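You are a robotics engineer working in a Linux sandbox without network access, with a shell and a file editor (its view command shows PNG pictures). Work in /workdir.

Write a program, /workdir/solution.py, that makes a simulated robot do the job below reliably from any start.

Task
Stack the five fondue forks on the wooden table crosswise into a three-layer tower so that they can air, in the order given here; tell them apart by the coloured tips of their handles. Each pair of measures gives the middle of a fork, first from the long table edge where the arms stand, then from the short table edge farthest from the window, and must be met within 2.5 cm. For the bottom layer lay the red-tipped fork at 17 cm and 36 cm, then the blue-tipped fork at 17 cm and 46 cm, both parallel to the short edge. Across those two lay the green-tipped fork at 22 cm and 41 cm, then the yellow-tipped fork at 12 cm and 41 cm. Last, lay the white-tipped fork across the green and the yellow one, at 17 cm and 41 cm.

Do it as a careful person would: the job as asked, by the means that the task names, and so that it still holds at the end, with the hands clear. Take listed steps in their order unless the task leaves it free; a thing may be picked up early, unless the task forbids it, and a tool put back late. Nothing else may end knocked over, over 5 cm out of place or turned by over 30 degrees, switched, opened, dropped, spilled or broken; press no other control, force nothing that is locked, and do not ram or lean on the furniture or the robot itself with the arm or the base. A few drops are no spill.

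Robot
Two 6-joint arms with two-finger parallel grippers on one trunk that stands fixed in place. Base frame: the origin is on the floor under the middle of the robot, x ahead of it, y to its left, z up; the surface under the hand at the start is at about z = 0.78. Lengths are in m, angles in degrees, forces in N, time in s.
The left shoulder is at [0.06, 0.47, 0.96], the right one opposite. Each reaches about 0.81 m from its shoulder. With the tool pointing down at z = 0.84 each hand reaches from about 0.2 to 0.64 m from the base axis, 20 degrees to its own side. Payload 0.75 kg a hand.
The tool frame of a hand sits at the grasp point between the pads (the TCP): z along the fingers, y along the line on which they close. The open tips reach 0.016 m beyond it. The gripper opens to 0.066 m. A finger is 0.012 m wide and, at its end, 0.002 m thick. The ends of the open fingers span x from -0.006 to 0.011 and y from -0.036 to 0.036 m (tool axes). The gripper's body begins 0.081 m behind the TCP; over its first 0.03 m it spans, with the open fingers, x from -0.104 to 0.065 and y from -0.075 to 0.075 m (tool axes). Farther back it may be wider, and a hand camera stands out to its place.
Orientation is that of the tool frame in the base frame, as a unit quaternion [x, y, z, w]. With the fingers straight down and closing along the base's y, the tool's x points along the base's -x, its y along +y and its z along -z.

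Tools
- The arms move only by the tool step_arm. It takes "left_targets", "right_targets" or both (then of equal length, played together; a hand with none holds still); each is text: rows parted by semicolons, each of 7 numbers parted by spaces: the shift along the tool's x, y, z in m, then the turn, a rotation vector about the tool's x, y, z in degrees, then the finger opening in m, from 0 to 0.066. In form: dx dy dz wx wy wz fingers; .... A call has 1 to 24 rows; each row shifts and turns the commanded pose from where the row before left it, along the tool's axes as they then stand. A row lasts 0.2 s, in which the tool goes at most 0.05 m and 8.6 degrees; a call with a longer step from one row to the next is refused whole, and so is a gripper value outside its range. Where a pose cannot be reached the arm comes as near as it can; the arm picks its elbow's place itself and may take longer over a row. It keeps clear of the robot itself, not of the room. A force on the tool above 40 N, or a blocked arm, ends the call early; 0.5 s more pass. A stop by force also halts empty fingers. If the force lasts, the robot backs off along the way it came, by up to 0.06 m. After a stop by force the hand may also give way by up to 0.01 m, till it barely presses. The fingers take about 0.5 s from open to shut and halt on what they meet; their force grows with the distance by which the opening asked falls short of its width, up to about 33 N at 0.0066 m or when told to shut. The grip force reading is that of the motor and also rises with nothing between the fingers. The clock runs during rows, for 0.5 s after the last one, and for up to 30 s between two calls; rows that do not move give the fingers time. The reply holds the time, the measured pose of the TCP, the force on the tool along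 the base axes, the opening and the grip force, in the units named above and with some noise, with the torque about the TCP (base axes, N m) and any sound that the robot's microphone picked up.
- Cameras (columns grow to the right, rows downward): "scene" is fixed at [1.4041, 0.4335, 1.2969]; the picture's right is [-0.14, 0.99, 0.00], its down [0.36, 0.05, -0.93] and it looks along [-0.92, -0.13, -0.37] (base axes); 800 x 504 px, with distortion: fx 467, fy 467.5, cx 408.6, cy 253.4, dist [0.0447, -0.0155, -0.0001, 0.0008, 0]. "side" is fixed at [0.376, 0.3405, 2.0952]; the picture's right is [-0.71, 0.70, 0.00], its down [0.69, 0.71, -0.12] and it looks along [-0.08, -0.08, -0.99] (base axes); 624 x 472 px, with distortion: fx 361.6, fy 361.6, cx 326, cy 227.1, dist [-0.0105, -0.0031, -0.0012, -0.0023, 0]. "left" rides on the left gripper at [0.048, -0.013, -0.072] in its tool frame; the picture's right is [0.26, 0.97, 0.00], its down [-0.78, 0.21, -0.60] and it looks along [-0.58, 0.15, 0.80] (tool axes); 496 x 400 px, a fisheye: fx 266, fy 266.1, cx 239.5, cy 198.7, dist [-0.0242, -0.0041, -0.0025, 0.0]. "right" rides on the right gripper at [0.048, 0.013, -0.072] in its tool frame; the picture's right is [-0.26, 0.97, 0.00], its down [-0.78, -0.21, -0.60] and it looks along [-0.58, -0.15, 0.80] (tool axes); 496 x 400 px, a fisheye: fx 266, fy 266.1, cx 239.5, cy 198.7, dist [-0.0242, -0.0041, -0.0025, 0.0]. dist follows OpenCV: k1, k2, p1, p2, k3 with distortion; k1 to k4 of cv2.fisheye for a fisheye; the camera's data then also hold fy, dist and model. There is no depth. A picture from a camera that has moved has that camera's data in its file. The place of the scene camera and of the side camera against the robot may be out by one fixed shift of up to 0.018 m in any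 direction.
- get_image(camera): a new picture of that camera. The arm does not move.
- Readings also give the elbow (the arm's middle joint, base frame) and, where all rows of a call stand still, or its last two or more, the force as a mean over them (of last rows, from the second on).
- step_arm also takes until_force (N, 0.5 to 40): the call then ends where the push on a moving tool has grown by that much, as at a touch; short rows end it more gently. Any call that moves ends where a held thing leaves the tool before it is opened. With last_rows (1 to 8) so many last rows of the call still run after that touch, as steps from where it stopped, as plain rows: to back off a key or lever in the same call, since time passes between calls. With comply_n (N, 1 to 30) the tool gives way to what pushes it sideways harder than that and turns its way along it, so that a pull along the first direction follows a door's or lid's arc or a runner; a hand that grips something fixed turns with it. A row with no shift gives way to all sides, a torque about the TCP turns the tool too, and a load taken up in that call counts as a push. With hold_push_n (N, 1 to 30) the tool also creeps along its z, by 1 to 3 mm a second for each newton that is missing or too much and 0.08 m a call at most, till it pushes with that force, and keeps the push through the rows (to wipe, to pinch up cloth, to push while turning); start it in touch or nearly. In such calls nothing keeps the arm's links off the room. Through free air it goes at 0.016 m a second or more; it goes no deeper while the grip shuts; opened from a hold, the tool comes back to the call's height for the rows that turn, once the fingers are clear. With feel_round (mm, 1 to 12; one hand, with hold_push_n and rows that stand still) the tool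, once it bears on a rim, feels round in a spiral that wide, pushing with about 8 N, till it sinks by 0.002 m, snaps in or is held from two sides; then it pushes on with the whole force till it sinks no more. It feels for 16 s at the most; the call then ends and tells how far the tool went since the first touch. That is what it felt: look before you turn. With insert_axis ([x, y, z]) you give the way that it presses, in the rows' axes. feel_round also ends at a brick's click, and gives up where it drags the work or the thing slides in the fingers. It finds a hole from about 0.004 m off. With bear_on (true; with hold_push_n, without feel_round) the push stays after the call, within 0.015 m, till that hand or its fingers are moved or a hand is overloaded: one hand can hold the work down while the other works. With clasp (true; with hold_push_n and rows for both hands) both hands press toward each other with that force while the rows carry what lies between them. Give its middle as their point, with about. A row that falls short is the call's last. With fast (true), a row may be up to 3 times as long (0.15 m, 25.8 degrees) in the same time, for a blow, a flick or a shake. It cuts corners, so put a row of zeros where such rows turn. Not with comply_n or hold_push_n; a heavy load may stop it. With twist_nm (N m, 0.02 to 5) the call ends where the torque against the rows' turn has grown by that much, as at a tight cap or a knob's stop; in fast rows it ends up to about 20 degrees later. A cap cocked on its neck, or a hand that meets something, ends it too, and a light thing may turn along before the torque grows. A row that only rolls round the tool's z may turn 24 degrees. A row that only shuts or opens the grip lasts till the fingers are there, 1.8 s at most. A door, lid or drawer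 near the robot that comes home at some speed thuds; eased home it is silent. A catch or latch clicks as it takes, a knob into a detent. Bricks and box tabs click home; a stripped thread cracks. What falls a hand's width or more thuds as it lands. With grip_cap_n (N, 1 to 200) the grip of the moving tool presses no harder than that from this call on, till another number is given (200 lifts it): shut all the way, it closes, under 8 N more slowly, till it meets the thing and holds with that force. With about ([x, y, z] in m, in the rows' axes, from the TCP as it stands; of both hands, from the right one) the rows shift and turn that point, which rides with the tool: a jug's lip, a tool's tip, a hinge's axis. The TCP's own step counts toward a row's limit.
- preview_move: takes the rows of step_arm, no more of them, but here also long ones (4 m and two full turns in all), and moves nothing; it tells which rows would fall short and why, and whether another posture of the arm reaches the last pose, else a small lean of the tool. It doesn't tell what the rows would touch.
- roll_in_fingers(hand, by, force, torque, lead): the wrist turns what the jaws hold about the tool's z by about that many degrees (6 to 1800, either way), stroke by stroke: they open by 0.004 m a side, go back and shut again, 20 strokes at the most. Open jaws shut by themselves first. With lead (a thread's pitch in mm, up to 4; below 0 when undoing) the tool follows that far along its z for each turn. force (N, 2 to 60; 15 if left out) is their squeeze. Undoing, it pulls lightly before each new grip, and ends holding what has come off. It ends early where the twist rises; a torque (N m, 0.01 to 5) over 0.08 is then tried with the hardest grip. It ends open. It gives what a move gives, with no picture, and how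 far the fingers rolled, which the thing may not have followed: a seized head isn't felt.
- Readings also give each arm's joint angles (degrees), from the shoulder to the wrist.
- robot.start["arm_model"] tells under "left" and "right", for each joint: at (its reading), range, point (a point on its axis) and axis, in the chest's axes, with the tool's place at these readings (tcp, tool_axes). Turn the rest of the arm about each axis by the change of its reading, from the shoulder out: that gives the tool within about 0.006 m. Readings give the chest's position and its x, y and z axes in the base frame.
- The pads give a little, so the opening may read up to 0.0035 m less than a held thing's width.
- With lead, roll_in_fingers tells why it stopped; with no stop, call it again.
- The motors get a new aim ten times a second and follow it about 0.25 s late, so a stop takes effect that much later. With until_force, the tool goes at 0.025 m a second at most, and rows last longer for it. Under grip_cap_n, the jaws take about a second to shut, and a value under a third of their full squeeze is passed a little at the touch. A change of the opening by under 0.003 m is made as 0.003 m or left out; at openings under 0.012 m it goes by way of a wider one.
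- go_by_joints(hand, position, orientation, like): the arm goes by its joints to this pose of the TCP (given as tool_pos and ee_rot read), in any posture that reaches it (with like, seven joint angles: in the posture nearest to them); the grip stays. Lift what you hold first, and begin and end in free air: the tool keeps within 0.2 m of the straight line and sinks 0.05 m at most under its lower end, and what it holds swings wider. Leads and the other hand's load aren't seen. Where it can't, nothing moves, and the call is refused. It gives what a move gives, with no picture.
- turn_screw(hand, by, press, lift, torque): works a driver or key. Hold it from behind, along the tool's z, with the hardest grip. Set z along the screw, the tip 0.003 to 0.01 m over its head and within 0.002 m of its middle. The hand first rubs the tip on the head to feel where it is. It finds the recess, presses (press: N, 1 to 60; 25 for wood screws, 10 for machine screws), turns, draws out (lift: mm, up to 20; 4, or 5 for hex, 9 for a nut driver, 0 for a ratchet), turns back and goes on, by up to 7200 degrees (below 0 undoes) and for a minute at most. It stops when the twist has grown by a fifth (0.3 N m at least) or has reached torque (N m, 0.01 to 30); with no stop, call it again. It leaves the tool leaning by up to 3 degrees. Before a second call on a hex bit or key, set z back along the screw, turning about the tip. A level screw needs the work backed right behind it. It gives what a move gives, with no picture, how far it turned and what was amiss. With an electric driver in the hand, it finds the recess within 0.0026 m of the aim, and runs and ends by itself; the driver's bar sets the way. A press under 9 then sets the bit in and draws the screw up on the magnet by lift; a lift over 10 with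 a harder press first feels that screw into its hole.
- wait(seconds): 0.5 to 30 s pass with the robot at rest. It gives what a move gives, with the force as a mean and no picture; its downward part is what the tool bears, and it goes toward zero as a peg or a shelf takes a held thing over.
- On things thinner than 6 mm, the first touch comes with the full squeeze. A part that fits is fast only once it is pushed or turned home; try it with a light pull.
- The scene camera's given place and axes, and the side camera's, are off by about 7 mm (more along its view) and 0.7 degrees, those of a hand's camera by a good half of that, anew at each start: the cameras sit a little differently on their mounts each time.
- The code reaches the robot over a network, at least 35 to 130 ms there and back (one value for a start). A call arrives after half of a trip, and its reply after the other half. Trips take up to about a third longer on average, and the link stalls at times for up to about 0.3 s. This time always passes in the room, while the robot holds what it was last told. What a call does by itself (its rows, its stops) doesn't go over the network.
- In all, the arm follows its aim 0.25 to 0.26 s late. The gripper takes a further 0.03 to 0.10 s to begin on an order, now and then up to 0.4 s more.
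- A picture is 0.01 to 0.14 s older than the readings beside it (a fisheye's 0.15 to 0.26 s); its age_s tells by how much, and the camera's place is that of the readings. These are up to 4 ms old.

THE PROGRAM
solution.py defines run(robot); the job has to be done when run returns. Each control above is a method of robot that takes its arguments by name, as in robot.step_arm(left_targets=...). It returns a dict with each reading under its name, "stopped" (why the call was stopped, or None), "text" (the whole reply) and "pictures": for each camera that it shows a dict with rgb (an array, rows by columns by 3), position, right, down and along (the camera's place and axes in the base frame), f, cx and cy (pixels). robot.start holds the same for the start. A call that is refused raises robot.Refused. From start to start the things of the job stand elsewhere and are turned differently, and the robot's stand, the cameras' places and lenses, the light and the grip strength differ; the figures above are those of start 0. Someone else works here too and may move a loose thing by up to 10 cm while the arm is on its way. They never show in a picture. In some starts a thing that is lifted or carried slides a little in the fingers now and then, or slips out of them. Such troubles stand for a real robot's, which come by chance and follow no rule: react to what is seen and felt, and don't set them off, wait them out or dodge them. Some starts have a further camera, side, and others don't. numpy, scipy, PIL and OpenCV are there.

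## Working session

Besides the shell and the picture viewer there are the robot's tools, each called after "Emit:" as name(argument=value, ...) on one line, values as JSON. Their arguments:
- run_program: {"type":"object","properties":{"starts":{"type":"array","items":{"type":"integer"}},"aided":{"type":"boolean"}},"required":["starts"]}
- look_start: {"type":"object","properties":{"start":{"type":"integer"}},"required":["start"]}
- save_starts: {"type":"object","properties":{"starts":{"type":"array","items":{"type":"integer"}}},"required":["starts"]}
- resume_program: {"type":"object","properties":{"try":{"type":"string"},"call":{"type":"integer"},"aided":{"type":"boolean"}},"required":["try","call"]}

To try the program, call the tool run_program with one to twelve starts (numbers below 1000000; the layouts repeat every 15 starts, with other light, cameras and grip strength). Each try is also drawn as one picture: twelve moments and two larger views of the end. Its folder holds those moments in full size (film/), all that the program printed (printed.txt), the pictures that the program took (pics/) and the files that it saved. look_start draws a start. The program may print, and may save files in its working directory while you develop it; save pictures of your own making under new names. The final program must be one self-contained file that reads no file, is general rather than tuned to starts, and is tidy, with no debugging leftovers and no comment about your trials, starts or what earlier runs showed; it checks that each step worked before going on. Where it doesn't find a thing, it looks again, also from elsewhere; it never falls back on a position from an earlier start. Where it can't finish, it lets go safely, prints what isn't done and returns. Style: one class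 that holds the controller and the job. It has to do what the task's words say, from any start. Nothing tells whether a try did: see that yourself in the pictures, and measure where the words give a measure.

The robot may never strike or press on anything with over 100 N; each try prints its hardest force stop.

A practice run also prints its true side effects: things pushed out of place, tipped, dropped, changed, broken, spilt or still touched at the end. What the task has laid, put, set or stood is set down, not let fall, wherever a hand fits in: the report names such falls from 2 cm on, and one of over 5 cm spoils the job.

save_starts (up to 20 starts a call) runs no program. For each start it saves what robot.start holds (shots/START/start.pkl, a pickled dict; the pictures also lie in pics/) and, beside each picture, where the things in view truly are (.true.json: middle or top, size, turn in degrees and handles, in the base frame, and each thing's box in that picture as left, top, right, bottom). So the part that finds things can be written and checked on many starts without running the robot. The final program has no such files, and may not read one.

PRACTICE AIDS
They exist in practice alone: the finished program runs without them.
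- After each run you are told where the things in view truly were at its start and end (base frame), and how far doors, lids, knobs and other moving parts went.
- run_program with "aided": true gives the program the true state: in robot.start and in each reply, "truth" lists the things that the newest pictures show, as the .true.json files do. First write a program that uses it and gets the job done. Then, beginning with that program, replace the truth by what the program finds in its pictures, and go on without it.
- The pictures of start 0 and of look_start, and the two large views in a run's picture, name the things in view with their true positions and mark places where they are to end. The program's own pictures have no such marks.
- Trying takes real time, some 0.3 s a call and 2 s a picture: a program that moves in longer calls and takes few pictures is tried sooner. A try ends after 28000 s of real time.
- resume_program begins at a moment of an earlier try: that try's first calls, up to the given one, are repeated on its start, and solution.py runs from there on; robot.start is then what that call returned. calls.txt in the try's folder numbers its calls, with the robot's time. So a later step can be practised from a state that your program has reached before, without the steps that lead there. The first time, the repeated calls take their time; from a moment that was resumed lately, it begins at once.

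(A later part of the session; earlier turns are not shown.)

View /workdir/v/m0.png

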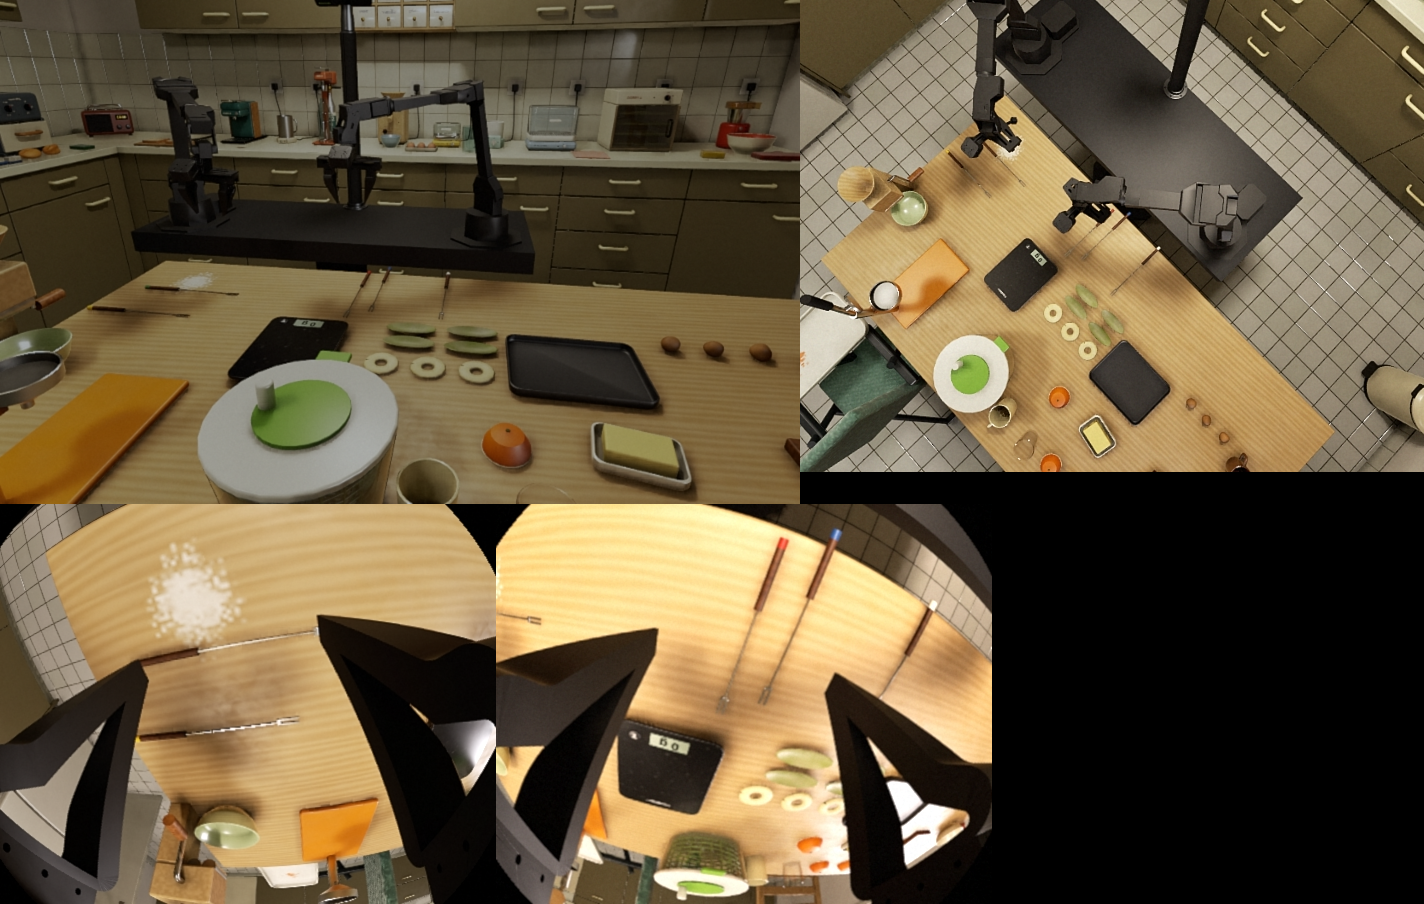

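View /workdir/v/m8.png

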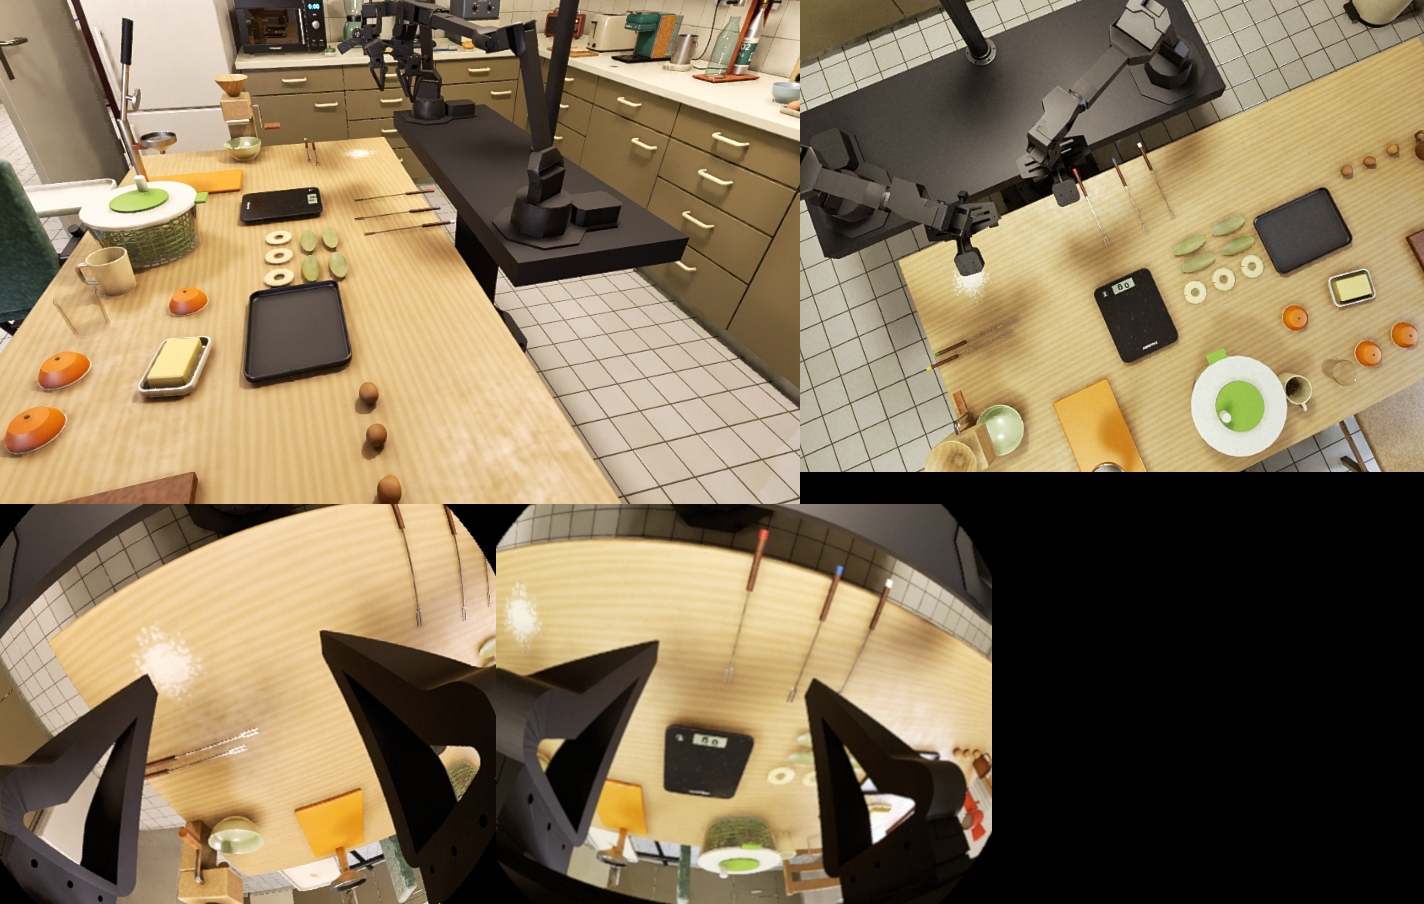

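View /workdir/v/m10.png

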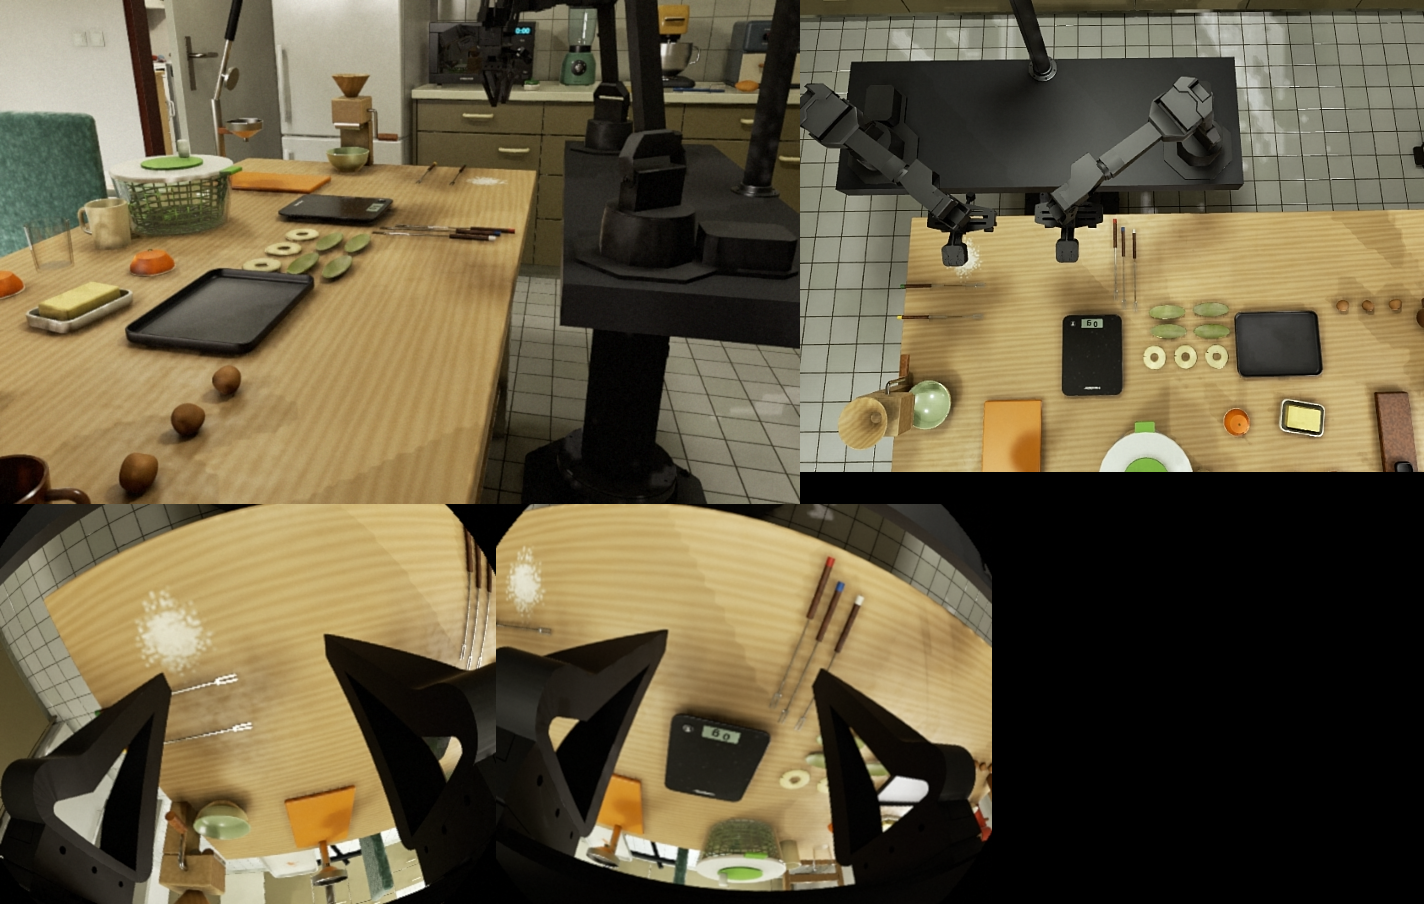

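```bash
cd /workdir; mkdir -p dev; cat > dev/common.py <<'EOF'
import numpy as np, cv2, json, glob, pickle
from scipy.spatial.transform import Rotation as Rot
def camR(p): 
    M=np.array([p['right'],p['down'],p['along']],float).T
    u,_,vt=np.linalg.svd(M); return u@vt
def proj(p,P,R=None,t=None):
    R=camR(p) if R is None else R; t=np.array(p['position']) if t is None else t
    X=(np.atleast_2d(P)-t)@R
    d=np.array(p['dist'])
    if p['model']=='fisheye':
        r=np.hypot(X[:,0],X[:,1]); th=np.arctan2(r,X[:,2]); t2=th*th
        td=th*(1+t2*(d[0]+t2*(d[1]+t2*(d[2]+t2*d[3]))))
        s=td/np.maximum(r,1e-9); x=X[:,0]*s;y=X[:,1]*s
    else:
        a=X[:,0]/X[:,2];b=X[:,1]/X[:,2];r2=a*a+b*b
        k=1+r2*(d[0]+r2*(d[1]+r2*d[4]))
        x=a*k+2*d[2]*a*b+d[3]*(r2+2*a*a); y=b*k+d[2]*(r2+2*b*b)+2*d[3]*a*b
    return np.c_[p['cx']+p['f']*x,p['cy']+p['fy']*y]
def truth(s):
    seen={}
    for f in sorted(glob.glob(f'/workdir/shots/{s}/pics/*.true.json')):
        for t in json.load(open(f))['things']:
            seen.setdefault((t['name'],tuple(t.get('centre',t.get('top')))),t)
    forks=[t for k,t in seen.items() if 'fork' in k[0]]
    tb=[t for k,t in seen.items() if 'table' in k[0]][0]
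    return forks,np.array([tb['top'][0]-0.14,tb['top'][1]-0.85])
def start(s): return pickle.load(open(f'/workdir/shots/{s}/start.pkl','rb'))
def ortho(p,x0,x1,y0,y1,res,z=0.785,R=None,t=None):
    xs=np.arange(x1,x0,-res); ys=np.arange(y1,y0,-res)
    X,Y=np.meshgrid(xs,ys,indexing='ij')
    uv=proj(p,np.c_[X.ravel(),Y.ravel(),np.full(X.size,z)],R,t).reshape(*X.shape,2).astype(np.float32)
    return cv2.remap(p['rgb'],uv[...,0],uv[...,1],cv2.INTER_CUBIC)
EOF
cat > dev/a1.py <<'EOF'
from common import *
import sys
rows=[]
for s in map(int,sys.argv[1:]):
    d=start(s); forks,c=truth(s); row=[]
    for cam in ['left','right','scene','side']:
        x0,x1,y0,y1,res=0.15,0.7,-0.6,0.55,0.0025
        im=ortho(d['pictures'][cam],x0,x1,y0,y1,res).copy()
        f=lambda x,y:(int((y1-y)/res),int((x1-x)/res))
        for k in forks:
            a=np.radians(k['yaw']);u=np.array([np.cos(a),np.sin(a)])*0.12
            cc=np.array(k['centre'][:2])
            for e in (cc-u,cc+u): cv2.circle(im,f(*e),2,(255,0,255),1)
        cv2.line(im,f(*c),f(c[0],0.55),(0,255,255),1);cv2.line(im,f(*c),f(0.7,c[1]),(0,255,255),1)
        row.append(im)
    rows.append(np.hstack(row))
cv2.imwrite('/workdir/v/o.png',np.vstack(rows)[...,::-1])
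EOF
cd dev; python3 a1.py 0 1 2 3 4
```

```text
(no output)
```

View /workdir/v/o.png

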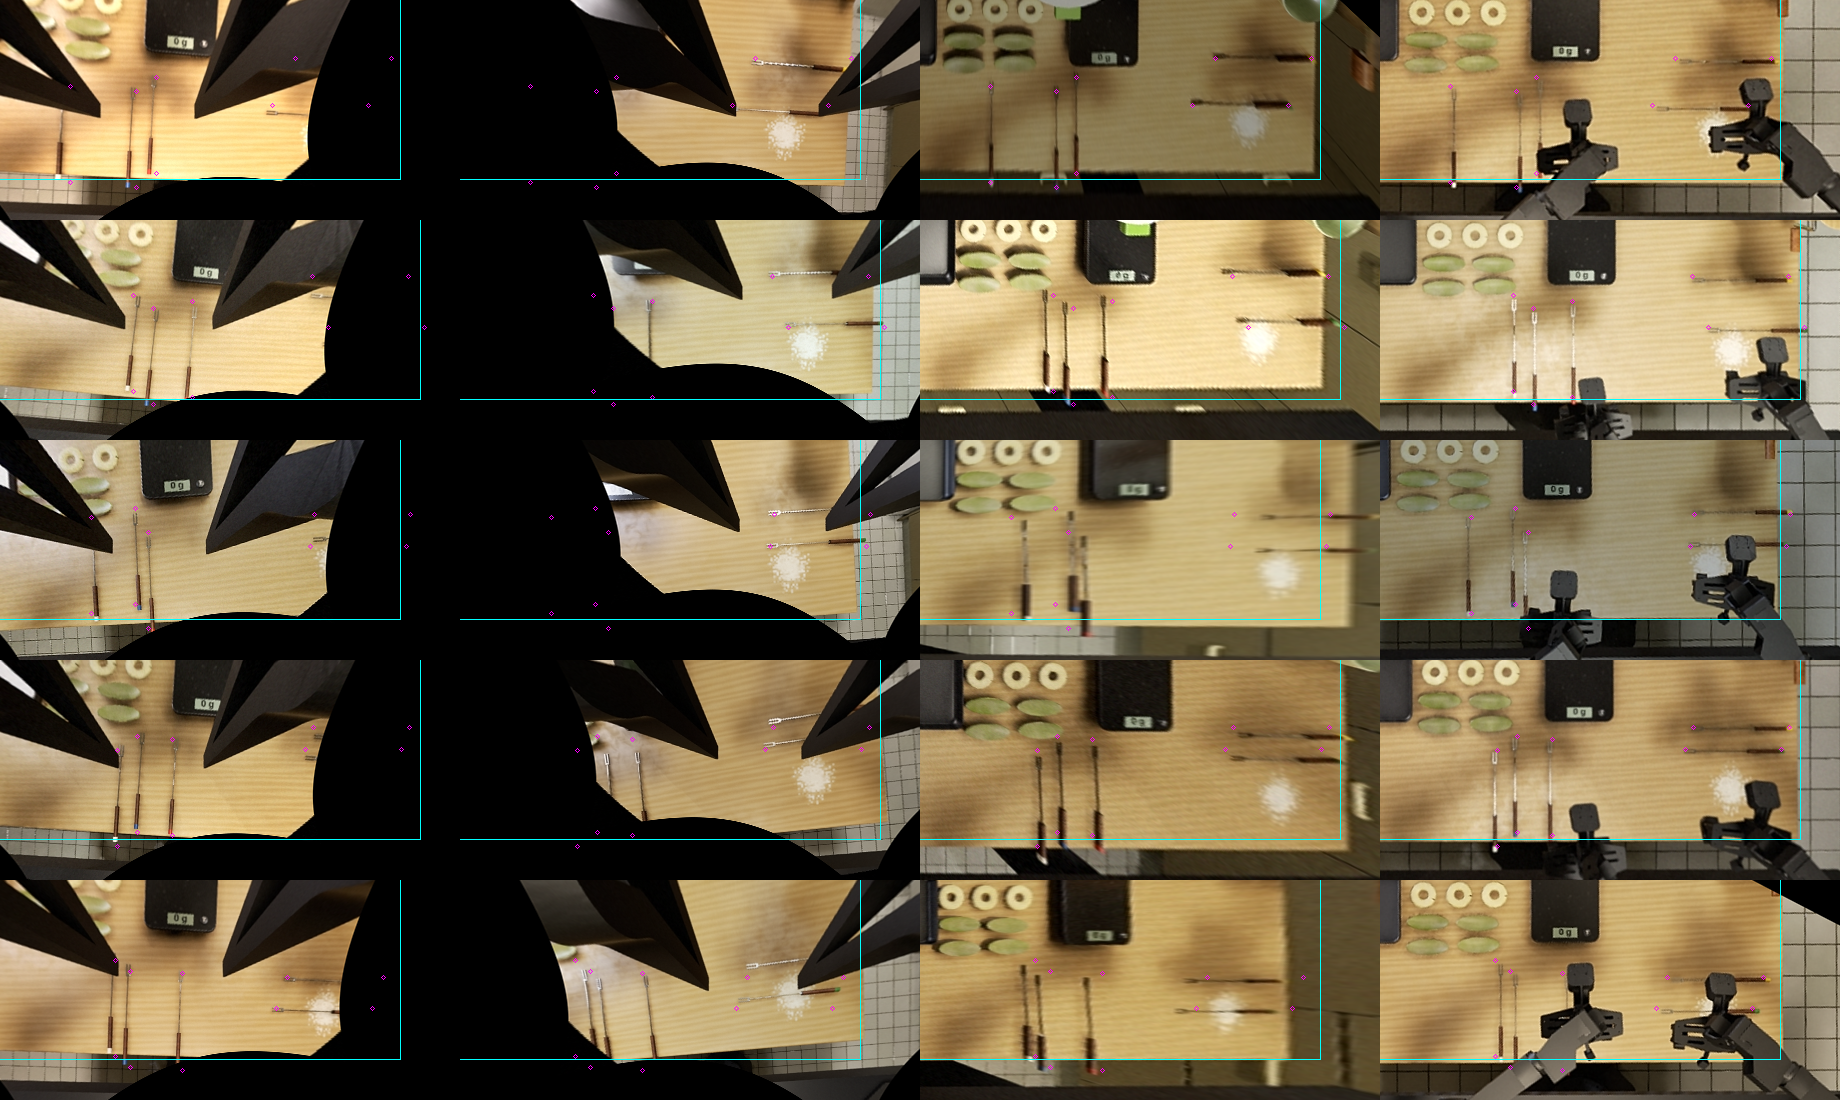

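```bash
cd /workdir; cat > solution.py <<'EOF'
import numpy as np, pickle
from scipy.spatial.transform import Rotation as Rot
DOWN=Rot.from_quat([0,1,0,0])
class X:
    def __init__(s,robot):
        s.r=robot; s.last=robot.start; s.log=[]
        s.cmd={h:(np.array(robot.start[h+'_tool_pos']),Rot.from_quat(robot.start[h+'_ee_rot'])) for h in('left','right')}
        s.op={'left':0.066,'right':0.066}
    def rep(s,h,r,tag):
        s.last=r
        p=np.array(r[h+'_tool_pos']);R=Rot.from_quat(r[h+'_ee_rot'])
        print(tag,'t',r['time_s'],'cmd',s.cmd[h][0].round(4),'err',((p-s.cmd[h][0])*1000).round(1),np.degrees((R*s.cmd[h][1].inv()).as_rotvec()).round(1),'F',r[h+'_ft_force'],'op',r[h+'_opening'],r[h+'_gripper_force'],r['stopped'],list(r.get('pictures',{})))
    def move(s,h,p,R=None,op=None,step=0.03,tag='',still=0,**kw):
        p0,R0=s.cmd[h]; R=R0 if R is None else R; p=np.array(p,float)
        if op is not None: s.op[h]=op
        rv=(R0.inv()*R).as_rotvec()
        n=max(1,int(np.ceil(max(np.linalg.norm(p-p0)/step,np.degrees(np.linalg.norm(rv))/8))))
        rows=[]
        for i in range(n):
            Ri=R0*Rot.from_rotvec(rv*i/n)
            rows.append(' '.join('%.5f'%v for v in [*Ri.inv().apply((p-p0)/n),*np.degrees(rv/n),s.op[h]]))
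        rows+=['0 0 0 0 0 0 %.4f'%s.op[h]]*still
        r=s.r.step_arm(**{h+'_targets':';'.join(rows)},**kw)
        s.cmd[h]=(p,R); s.rep(h,r,tag); return r
    def pic(s,h,tag):
        r=s.r.get_image(camera=h); s.log.append((tag,h,r)); 
        print('  pic',tag,[(t['centre'],t['yaw'],t['tilt']) for t in r.get('truth',[]) if 'fork' in t['name']] if isinstance(r.get('truth'),list) else r.get('truth'))
        return r
def run(robot):
    x=X(robot); h='left'
    print(robot.start.keys()); print(robot.start['truth'])
    g=np.array([0.386-0.045,0.159,0.797])
    r=x.move(h,g+[0,0,0.15],DOWN,tag='hover'); print(r['text']); print(r.keys())
    r=x.pic(h,'h150'); print(r['text']); print(r.keys())
    x.move(h,g+[0,0,0.15],tag='still',still=2)
    x.move(h,g+[0,0,0.08],tag='h80'); x.pic(h,'h80')
    x.move(h,g+[0,0,0.03],op=0.03,tag='h30'); x.pic(h,'h30')
    x.move(h,g+[0,0,0.015],tag='h15'); x.pic(h,'h15')
    for dz in np.arange(0.012,-0.012,-0.002):
        x.move(h,g+[0,0,dz],tag='dz%.3f'%dz)
    x.pic(h,'down')
    x.move(h,g+[0,0,0.002],tag='up'); x.pic(h,'down2')
    r=x.move(h,g+[0,0,0.002],op=0,tag='close'); print(r['text']); x.pic(h,'closed')
    x.move(h,g+[0,0,0.04],tag='lift'); x.pic(h,'lift'); x.pic('scene','lift')
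    x.move(h,[0.375,0.01,0.83],tag='carry'); x.pic(h,'carry')
    r=x.move(h,[0.375,0.01,0.78],tag='touch',until_force=3,step=0.004); print(r['text']); x.pic(h,'touch')
    p,R=x.cmd[h]
    r=x.move(h,p,tag='still',still=2)
    r=x.move(h,p,op=0.025,tag='open'); x.pic(h,'open')
    r=x.move(h,p+[0,0,0.1],tag='up'); x.pic(h,'up')
    pickle.dump(x.log,open('log.pkl','wb'))
EOF
```

```text
(no output)
```

Emit:
run_program(starts=[0], aided=true)

```text
start 0: the program ran to its end; ended at 25 s after 38 calls; force stops 0; side effects: none; picture: runs/002_start0/film.png
truly, at the start (base frame, m): fondue fork middle [0.386, 0.159, 0.785], turned 0.0 degrees; table edge top [0.39, 0.4, 0.78], turned 0.0 degrees; fondue fork middle [0.352, 0.209, 0.785], turned 0.0 degrees; fondue fork middle [0.435, -0.252, 0.785], turned 90.0 degrees; fondue fork middle [0.553, -0.308, 0.785], turned 90.0 degrees; fondue fork middle [0.363, 0.373, 0.785], turned 0.0 degrees; kitchen scale tare button middle [0.574, 0.045, 0.799], slid to -0.0 (shut 0.0, open 0.002); chicory leaf middle [0.546, 0.316, 0.785], turned -89.0 degrees; flake roller crank middle [0.684, -0.39, 0.882], turned to -0.0 degrees (shut 0.0, open 360.0); chicory leaf middle [0.6, 0.318, 0.785], turned -91.0 degrees; kitchen scale middle [0.66, 0.1, 0.789], turned -90.0 degrees; chicory leaf middle [0.541, 0.443, 0.785], turned -90.0 degrees; apple ring middle [0.672, 0.276, 0.784], turned -97.0 degrees
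truly, at the end (base frame, m): fondue fork middle [0.419, 0.01, 0.785], turned 3.0 degrees; table edge top [0.39, 0.4, 0.78], turned 0.0 degrees; fondue fork middle [0.352, 0.209, 0.785], turned 0.0 degrees; fondue fork middle [0.435, -0.252, 0.785], turned 90.0 degrees; fondue fork middle [0.553, -0.308, 0.785], turned 90.0 degrees; fondue fork middle [0.363, 0.373, 0.785], turned 0.0 degrees; kitchen scale tare button middle [0.574, 0.045, 0.799], slid to -0.0 (shut 0.0, open 0.002); kitchen scale middle [0.66, 0.1, 0.789], turned -90.0 degrees; chicory leaf middle [0.546, 0.316, 0.785], turned -89.0 degrees; flake roller crank middle [0.684, -0.39, 0.882], turned to -0.0 degrees (shut 0.0, open 360.0); chicory leaf middle [0.6, 0.318, 0.785], turned -91.0 degrees; apple ring middle [0.672, 0.276, 0.784], turned -97.0 degrees
truly, parts that move: kitchen scale tare button slides from 0 (shut) to 2 (open) mm: -0 at the start, -0 to -0 on the way, -0 at the end; flake roller crank turns from 0 (shut) to 360 (open) degrees: -0 at the start, -0 to -0 on the way, -0 at the end
785], 0.0, 0), ([0.435, -0.252, 0.785], 90.0, 0), ([0.553, -0.308, 0.785], 90.0, 0), ([0.363, 0.373, 0.785], 0.0, 0)]
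carry t 20.2 cmd [0.375 0.01  0.83 ] err [0.2 1.3 3. ] [-0.3 -0.2  0. ] F [-15.4, 21.9, 0.7] op 0.0097 32.6 None []
  pic carry [([0.42, 0.01, 0.82], 3.0, 2), ([0.352, 0.209, 0.785], 0.0, 0), ([0.435, -0.252, 0.785], 90.0, 0), ([0.553, -0.308, 0.785], 90.0, 0), ([0.363, 0.373, 0.785], 0.0, 0)]
touch t 21.6 cmd [0.375 0.01  0.78 ] err [ 0.   1.9 46.8] [0.3 0.2 0. ] F [-11.4, 17.4, -2.4] op 0.0097 32.9 stopped in row 4 (left hand): the force on the tool changed by as much as was asked; the commanded pose now lies on the row's line, as far along as the tool got []
time_s: 21.6
left_tool_pos: [0.375, 0.0119, 0.8268]
left_ee_rot: [0.0, 1.0, 0.003, -0.002]
left_ft_force: [-11.4, 17.4, -2.4]
left_ft_torque: [-0.31, -0.19, -0.03]
left_opening: 0.0097
left_gripper_force: 32.9
left_joint angles: [55.5, 50.0, 0.0, 55.6, 0.0, 74.7, 55.5]
left_elbow: [0.2121, 0.2491, 1.1069]
right_tool_pos: [0.3614, -0.2086, 0.9771]
right_ee_rot: [-0.002, 1.0, -0.004, -0.004]
right_ft_force: [-0.2, 0.5, -0.1]
right_ft_torque: [0.01, 0.08, -0.02]
right_opening: 0.0659
right_gripper_force: 0.0
right_joint angles: [40.9, 9.7, 0.0, 93.5, 0.0, 77.4, 40.7]
right_elbow: [0.143, -0.398, 1.2459]
left joints allow a turn about the tool's z of: [230.0, -120.0]
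chest position: [-0.0, 0.0001, 0.96]
chest axes: [[1.0, 0.0, 0.0], [0.0, 1.0, 0.0], [0.0, 0.0, 1.0]]
stopped in row 4 (left hand): the force on the tool changed by as much as was asked; the commanded pose now lies on the row's line, as far along as the tool got
  pic touch [([0.419, 0.011, 0.814], 3.0, 2), ([0.352, 0.209, 0.785], 0.0, 0), ([0.435, -0.252, 0.785], 90.0, 0), ([0.553, -0.308, 0.785], 90.0, 0), ([0.363, 0.373, 0.785], 0.0, 0)]
still t 22.9 cmd [0.375 0.01  0.78 ] err [ 0.1  1.7 47.1] [0.2 0.2 0. ] F [-10.1, 16.7, -1.6] op 0.0097 33.0 None []
open t 23.9 cmd [0.375 0.01  0.78 ] err [-0.3  1.7 47.3] [0.3 0.3 0. ] F [-8.6, 12.2, -2.0] op 0.025 0.0 None []
  pic open [([0.419, 0.01, 0.785], 3.0, 0), ([0.352, 0.209, 0.785], 0.0, 0), ([0.435, -0.252, 0.785], 90.0, 0), ([0.553, -0.308, 0.785], 90.0, 0), ([0.363, 0.373, 0.785], 0.0, 0)]
up t 25.3 cmd [0.375 0.01  0.88 ] err [-1.   2.1 30.1] [1.8 1.4 0. ] F [-2.7, 3.5, -8.8] op 0.025 0.0 None []
  pic up [([0.419, 0.01, 0.785], 3.0, 0), ([0.352, 0.209, 0.785], 0.0, 0), ([0.435, -0.252, 0.785], 90.0, 0), ([0.553, -0.308, 0.785], 90.0, 0), ([0.363, 0.373, 0.785], 0.0, 0)]
```

```bash
cd /workdir; ls runs/002_start0 runs/002_start0/*/ | head -70; cut -c1-260 runs/002_start0/printed.txt | grep -v '^  pic' ; grep '^  pic' runs/002_start0/printed.txt | cut -c1-70; head -20 runs/002_start0/calls.txt | cut -c1-200
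```

```text
runs/002_start0:
calls.txt
film
film.png
log.pkl
pics
printed.txt
solution.py

runs/002_start0/film/:
00_0s.png
01_6s.png
02_6s.png
03_11s.png
04_11s.png
05_17s.png
06_17s.png
07_18s.png
08_18s.png
09_24s.png
10_24s.png
11_25s.png

runs/002_start0/pics/:
000_left.json
000_left.png
000_right.json
000_right.png
000_scene.json
000_scene.png
000_side.json
000_side.png
002_left.json
002_left.png
005_left.json
005_left.png
007_left.json
007_left.png
010_left.json
010_left.png
024_left.json
024_left.png
026_left.json
026_left.png
029_left.json
029_left.png
031_left.json
031_left.png
032_scene.json
032_scene.png
034_left.json
034_left.png
036_left.json
036_left.png
040_left.json
040_left.png
042_left.json
042_left.png
dict_keys(['stopped', 'text', 'time_s', 'left_tool_pos', 'left_ee_rot', 'left_ft_force', 'left_ft_torque', 'left_opening', 'left_gripper_force', 'left_joint angles', 'left_elbow', 'right_tool_pos', 'right_ee_rot', 'right_ft_force', 'right_ft_torque', 'right_op
[{'name': 'fondue fork', 'centre': [0.386, 0.159, 0.785], 'size': [0.24, 0.011, 0.01], 'yaw': 0.0, 'tilt': 0, 'foot_top_z': [0.78, 0.79]}, {'name': 'table edge', 'top': [0.39, 0.4, 0.78], 'size': [0.22, 1.1], 'yaw': 0.0}, {'name': 'fondue fork', 'centre': [0.3
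hover t 1.2 cmd [0.341 0.159 0.947] err [ 0.5 -0.8  6.1] [-0.5 -0.2 -0.1] F [2.8, -4.6, 5.6] op 0.0659 0.0 None []
time_s: 1.2
left_tool_pos: [0.3415, 0.1582, 0.9531]
left_ee_rot: [0.001, 1.0, -0.004, 0.002]
left_ft_force: [2.8, -4.6, 5.6]
left_ft_torque: [0.32, 0.17, 0.03]
left_opening: 0.0659
left_gripper_force: 0.0
left_joint angles: [47.8, 14.0, 0.0, 92.2, 0.2, 73.4, 47.6]
left_elbow: [0.1479, 0.373, 1.237]
right_tool_pos: [0.3616, -0.2089, 0.9773]
right_ee_rot: [-0.002, 1.0, -0.004, -0.004]
right_ft_force: [1.1, -1.5, 1.5]
right_ft_torque: [0.0, 0.12, -0.03]
right_opening: 0.0659
right_gripper_force: 0.2
right_joint angles: [40.9, 9.7, 0.0, 93.5, 0.0, 77.5, 40.6]
right_elbow: [0.143, -0.3992, 1.2459]
left joints allow a turn about the tool's z of: [220.0, -120.0]
chest position: [-0.0, 0.0001, 0.96]
chest axes: [[1.0, 0.0, 0.0], [0.0, 1.0, 0.0], [0.0, 0.0, 1.0]]
dict_keys(['stopped', 'text', 'time_s', 'left_tool_pos', 'left_ee_rot', 'left_ft_force', 'left_ft_torque', 'left_opening', 'left_gripper_force', 'left_joint angles', 'left_elbow', 'right_tool_pos', 'right_ee_rot', 'right_ft_force', 'right_ft_torque', 'right_op
taken
dict_keys(['stopped', 'text', 'taken', 'truth', 'pictures'])
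still t 2.5 cmd [0.341 0.159 0.947] err [ 0.7 -0.2  4.7] [-0.5 -0.2 -0.1] F [4.3, -5.1, 5.3] op 0.0659 0.0 None []
h80 t 3.6 cmd [0.341 0.159 0.877] err [ 1.1 -2.1  8.4] [-0.7 -0.5  0. ] F [3.5, -3.2, 6.9] op 0.0659 0.1 None []
h30 t 4.7 cmd [0.341 0.159 0.827] err [ 1.8 -3.1  8.4] [-0.5 -0.3  0. ] F [3.5, -2.8, 5.7] op 0.03 0.0 None []
h15 t 5.6 cmd [0.341 0.159 0.812] err [ 1.5 -2.5  7.7] [-0.5 -0.3  0. ] F [3.0, -2.8, 7.0] op 0.03 0.1 None []
dz0.012 t 6.5 cmd [0.341 0.159 0.809] err [ 1.6 -2.8  7.3] [-0.5 -0.3  0. ] F [3.0, -1.9, 6.2] op 0.03 0.0 None []
dz0.010 t 7.3 cmd [0.341 0.159 0.807] err [ 1.3 -2.6  6.4] [-0.3 -0.2  0. ] F [0.7, -1.2, 5.8] op 0.03 0.1 None []
dz0.008 t 8.0 cmd [0.341 0.159 0.805] err [ 1.4 -2.5  6.3] [-0.3 -0.2  0. ] F [-1.3, 0.9, 5.2] op 0.03 0.0 None []
dz0.006 t 8.8 cmd [0.341 0.159 0.803] err [ 1.8 -3.1  7.4] [-0.5 -0.3  0. ] F [1.6, -3.1, 7.2] op 0.03 0.0 None []
dz0.004 t 9.6 cmd [0.341 0.159 0.801] err [ 1.5 -2.9  6.8] [-0.3 -0.2  0. ] F [-0.4, 0.1, 4.8] op 0.03 0.0 None []
dz0.002 t 10.4 cmd [0.341 0.159 0.799] err [ 1.7 -2.9  7.5] [-0.3 -0.2  0. ] F [2.0, -2.9, 6.4] op 0.03 0.1 None []
dz0.000 t 11.2 cmd [0.341 0.159 0.797] err [ 2.2 -3.4  7.8] [-0.5 -0.5  0. ] F [3.6, -2.9, 5.7] op 0.03 0.1 None []
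dz-0.002 t 12.0 cmd [0.341 0.159 0.795] err [ 1.9 -2.9  7.1] [-0.5 -0.2  0. ] F [0.6, -0.7, 5.1] op 0.03 0.0 None []
dz-0.004 t 12.8 cmd [0.341 0.159 0.793] err [ 2.4 -3.5  7.4] [-0.5 -0.2  0. ] F [2.6, -2.4, 5.6] op 0.03 0.1 None []
dz-0.006 t 13.6 cmd [0.341 0.159 0.791] err [ 2.1 -3.6  7.3] [-0.5 -0.2  0. ] F [2.1, -1.8, 5.7] op 0.03 0.0 None []
dz-0.008 t 14.3 cmd [0.341 0.159 0.789] err [ 2.4 -3.6  7.2] [-0.5 -0.2  0. ] F [2.2, -3.5, 6.1] op 0.03 0.0 None []
dz-0.010 t 15.1 cmd [0.341 0.159 0.787] err [ 2.5 -3.7  9.2] [-0.5 -0.3  0. ] F [1.6, 0.0, 11.3] op 0.03 0.6 None []
up t 16.0 cmd [0.341 0.159 0.799] err [ 0.3 -0.9 -2.9] [0.2 0.3 0. ] F [4.0, -5.4, -4.2] op 0.03 0.1 None []
close t 17.1 cmd [0.341 0.159 0.799] err [ 0.  -0.5 -3.1] [ 0.1  0.2 -0.2] F [10.4, -11.5, -0.9] op 0.0097 33.5 None []
time_s: 17.1
left_tool_pos: [0.341, 0.1585, 0.7959]
left_ee_rot: [0.002, 1.0, 0.001, -0.002]
left_ft_force: [10.4, -11.5, -0.9]
left_mean force: [9.5, -10.64, -0.75]
left_ft_torque: [0.28, 0.35, 0.02]
left_opening: 0.0097
left_gripper_force: 33.5
left_joint angles: [47.9, 28.6, 0.0, 103.0, 0.1, 48.6, 47.6]
left_elbow: [0.1909, 0.3251, 1.1948]
right_tool_pos: [0.3614, -0.2087, 0.9771]
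right_ee_rot: [-0.002, 1.0, -0.004, -0.004]
right_ft_force: [0.4, -0.5, -0.3]
right_mean force: [-0.1, 0.09, 0.08]
right_ft_torque: [0.01, 0.06, 0.01]
right_opening: 0.0659
right_gripper_force: 0.1
right_joint angles: [40.9, 9.7, 0.0, 93.5, 0.0, 77.4, 40.7]
right_elbow: [0.143, -0.398, 1.2459]
left joints allow a turn about the tool's z of: [220.0, -120.0]
chest position: [-0.0, 0.0001, 0.96]
chest axes: [[1.0, 0.0, 0.0], [0.0, 1.0, 0.0], [0.0, 0.0, 1.0]]
lift t 18.2 cmd [0.341 0.159 0.837] err [ -4.9   4.6 -13.1] [ 1.   1.  -0.2] F [-2.2, 1.4, -9.7] op 0.0097 33.7 None []
carry t 20.2 cmd [0.375 0.01  0.83 ] err [0.2 1.3 3. ] [-0.3 -0.2  0. ] F [-15.4, 21.9, 0.7] op 0.0097 32.6 None []
touch t 21.6 cmd [0.375 0.01  0.78 ] err [ 0.   1.9 46.8] [0.3 0.2 0. ] F [-11.4, 17.4, -2.4] op 0.0097 32.9 stopped in row 4 (left hand): the force on the tool changed by as much as was asked; the commanded pose now lies on the row's line, as far along as the
time_s: 21.6
left_tool_pos: [0.375, 0.0119, 0.8268]
left_ee_rot: [0.0, 1.0, 0.003, -0.002]
left_ft_force: [-11.4, 17.4, -2.4]
left_ft_torque: [-0.31, -0.19, -0.03]
left_opening: 0.0097
left_gripper_force: 32.9
left_joint angles: [55.5, 50.0, 0.0, 55.6, 0.0, 74.7, 55.5]
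left_elbow: [0.2121, 0.2491, 1.1069]
right_tool_pos: [0.3614, -0.2086, 0.9771]
right_ee_rot: [-0.002, 1.0, -0.004, -0.004]
right_ft_force: [-0.2, 0.5, -0.1]
right_ft_torque: [0.01, 0.08, -0.02]
right_opening: 0.0659
right_gripper_force: 0.0
right_joint angles: [40.9, 9.7, 0.0, 93.5, 0.0, 77.4, 40.7]
right_elbow: [0.143, -0.398, 1.2459]
left joints allow a turn about the tool's z of: [230.0, -120.0]
chest position: [-0.0, 0.0001, 0.96]
chest axes: [[1.0, 0.0, 0.0], [0.0, 1.0, 0.0], [0.0, 0.0, 1.0]]
stopped in row 4 (left hand): the force on the tool changed by as much as was asked; the commanded pose now lies on the row's line, as far along as the tool got
still t 22.9 cmd [0.375 0.01  0.78 ] err [ 0.1  1.7 47.1] [0.2 0.2 0. ] F [-10.1, 16.7, -1.6] op 0.0097 33.0 None []
open t 23.9 cmd [0.375 0.01  0.78 ] err [-0.3  1.7 47.3] [0.3 0.3 0. ] F [-8.6, 12.2, -2.0] op 0.025 0.0 None []
up t 25.3 cmd [0.375 0.01  0.88 ] err [-1.   2.1 30.1] [1.8 1.4 0. ] F [-2.7, 3.5, -8.8] op 0.025 0.0 None []
  pic h150 [([0.386, 0.159, 0.785], 0.0, 0), ([0.352, 0.209, 0.785], 0
  pic h80 [([0.386, 0.159, 0.785], 0.0, 0), ([0.352, 0.209, 0.785], 0.
  pic h30 [([0.386, 0.159, 0.785], 0.0, 0), ([0.352, 0.209, 0.785], 0.
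  pic h15 [([0.386, 0.159, 0.785], 0.0, 0), ([0.352, 0.209, 0.785], 0.
  pic down [([0.386, 0.159, 0.785], 0.0, 0), ([0.352, 0.209, 0.785], 0
  pic down2 [([0.386, 0.159, 0.785], 0.0, 0), ([0.352, 0.209, 0.785], 
  pic closed [([0.386, 0.157, 0.785], 2.0, 1), ([0.352, 0.209, 0.785],
  pic lift [([0.381, 0.162, 0.813], 3.0, 1), ([0.352, 0.209, 0.785], 0
  pic lift [([0.381, 0.162, 0.813], 3.0, 1), ([0.352, 0.209, 0.785], 0
  pic carry [([0.42, 0.01, 0.82], 3.0, 2), ([0.352, 0.209, 0.785], 0.0
  pic touch [([0.419, 0.011, 0.814], 3.0, 2), ([0.352, 0.209, 0.785], 
  pic open [([0.419, 0.01, 0.785], 3.0, 0), ([0.352, 0.209, 0.785], 0.
  pic up [([0.419, 0.01, 0.785], 3.0, 0), ([0.352, 0.209, 0.785], 0.0,
1 1.2 s step_arm
2 1.3 s get_image
3 2.5 s step_arm
4 3.6 s step_arm
5 3.7 s get_image
6 4.7 s step_arm
7 4.8 s get_image
8 5.6 s step_arm
9 5.7 s get_image
10 6.5 s step_arm
11 7.3 s step_arm
12 8.0 s step_arm
13 8.8 s step_arm
14 9.6 s step_arm
15 10.4 s step_arm
16 11.2 s step_arm
17 12.0 s step_arm
18 12.8 s step_arm
19 13.6 s step_arm
20 14.3 s step_arm
```

```bash
cd /workdir; cat > dev/mont.py <<'EOF'
import sys,cv2,numpy as np,os
out=sys.argv[1]; ncol=int(sys.argv[2]); sc=float(sys.argv[3]); fs=sys.argv[4:]
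ims=[]
for f in fs:
    im=cv2.imread(f); im=cv2.resize(im,(int(496*sc),int(400*sc)),interpolation=cv2.INTER_CUBIC if sc>1 else cv2.INTER_AREA)
    cv2.putText(im,os.path.basename(f),(5,15),0,0.5,(255,0,255),1); ims.append(im)
while len(ims)%ncol: ims.append(ims[0]*0)
cv2.imwrite(out,np.vstack([np.hstack(ims[i:i+ncol]) for i in range(0,len(ims),ncol)]))
EOF
cd runs/002_start0/pics; python3 /workdir/dev/mont.py /workdir/v/o.png 3 1.2 002_left.png 005_left.png 007_left.png 024_left.png 029_left.png 031_left.png 034_left.png 040_left.png 042_left.png
```

```text
(no output)
```

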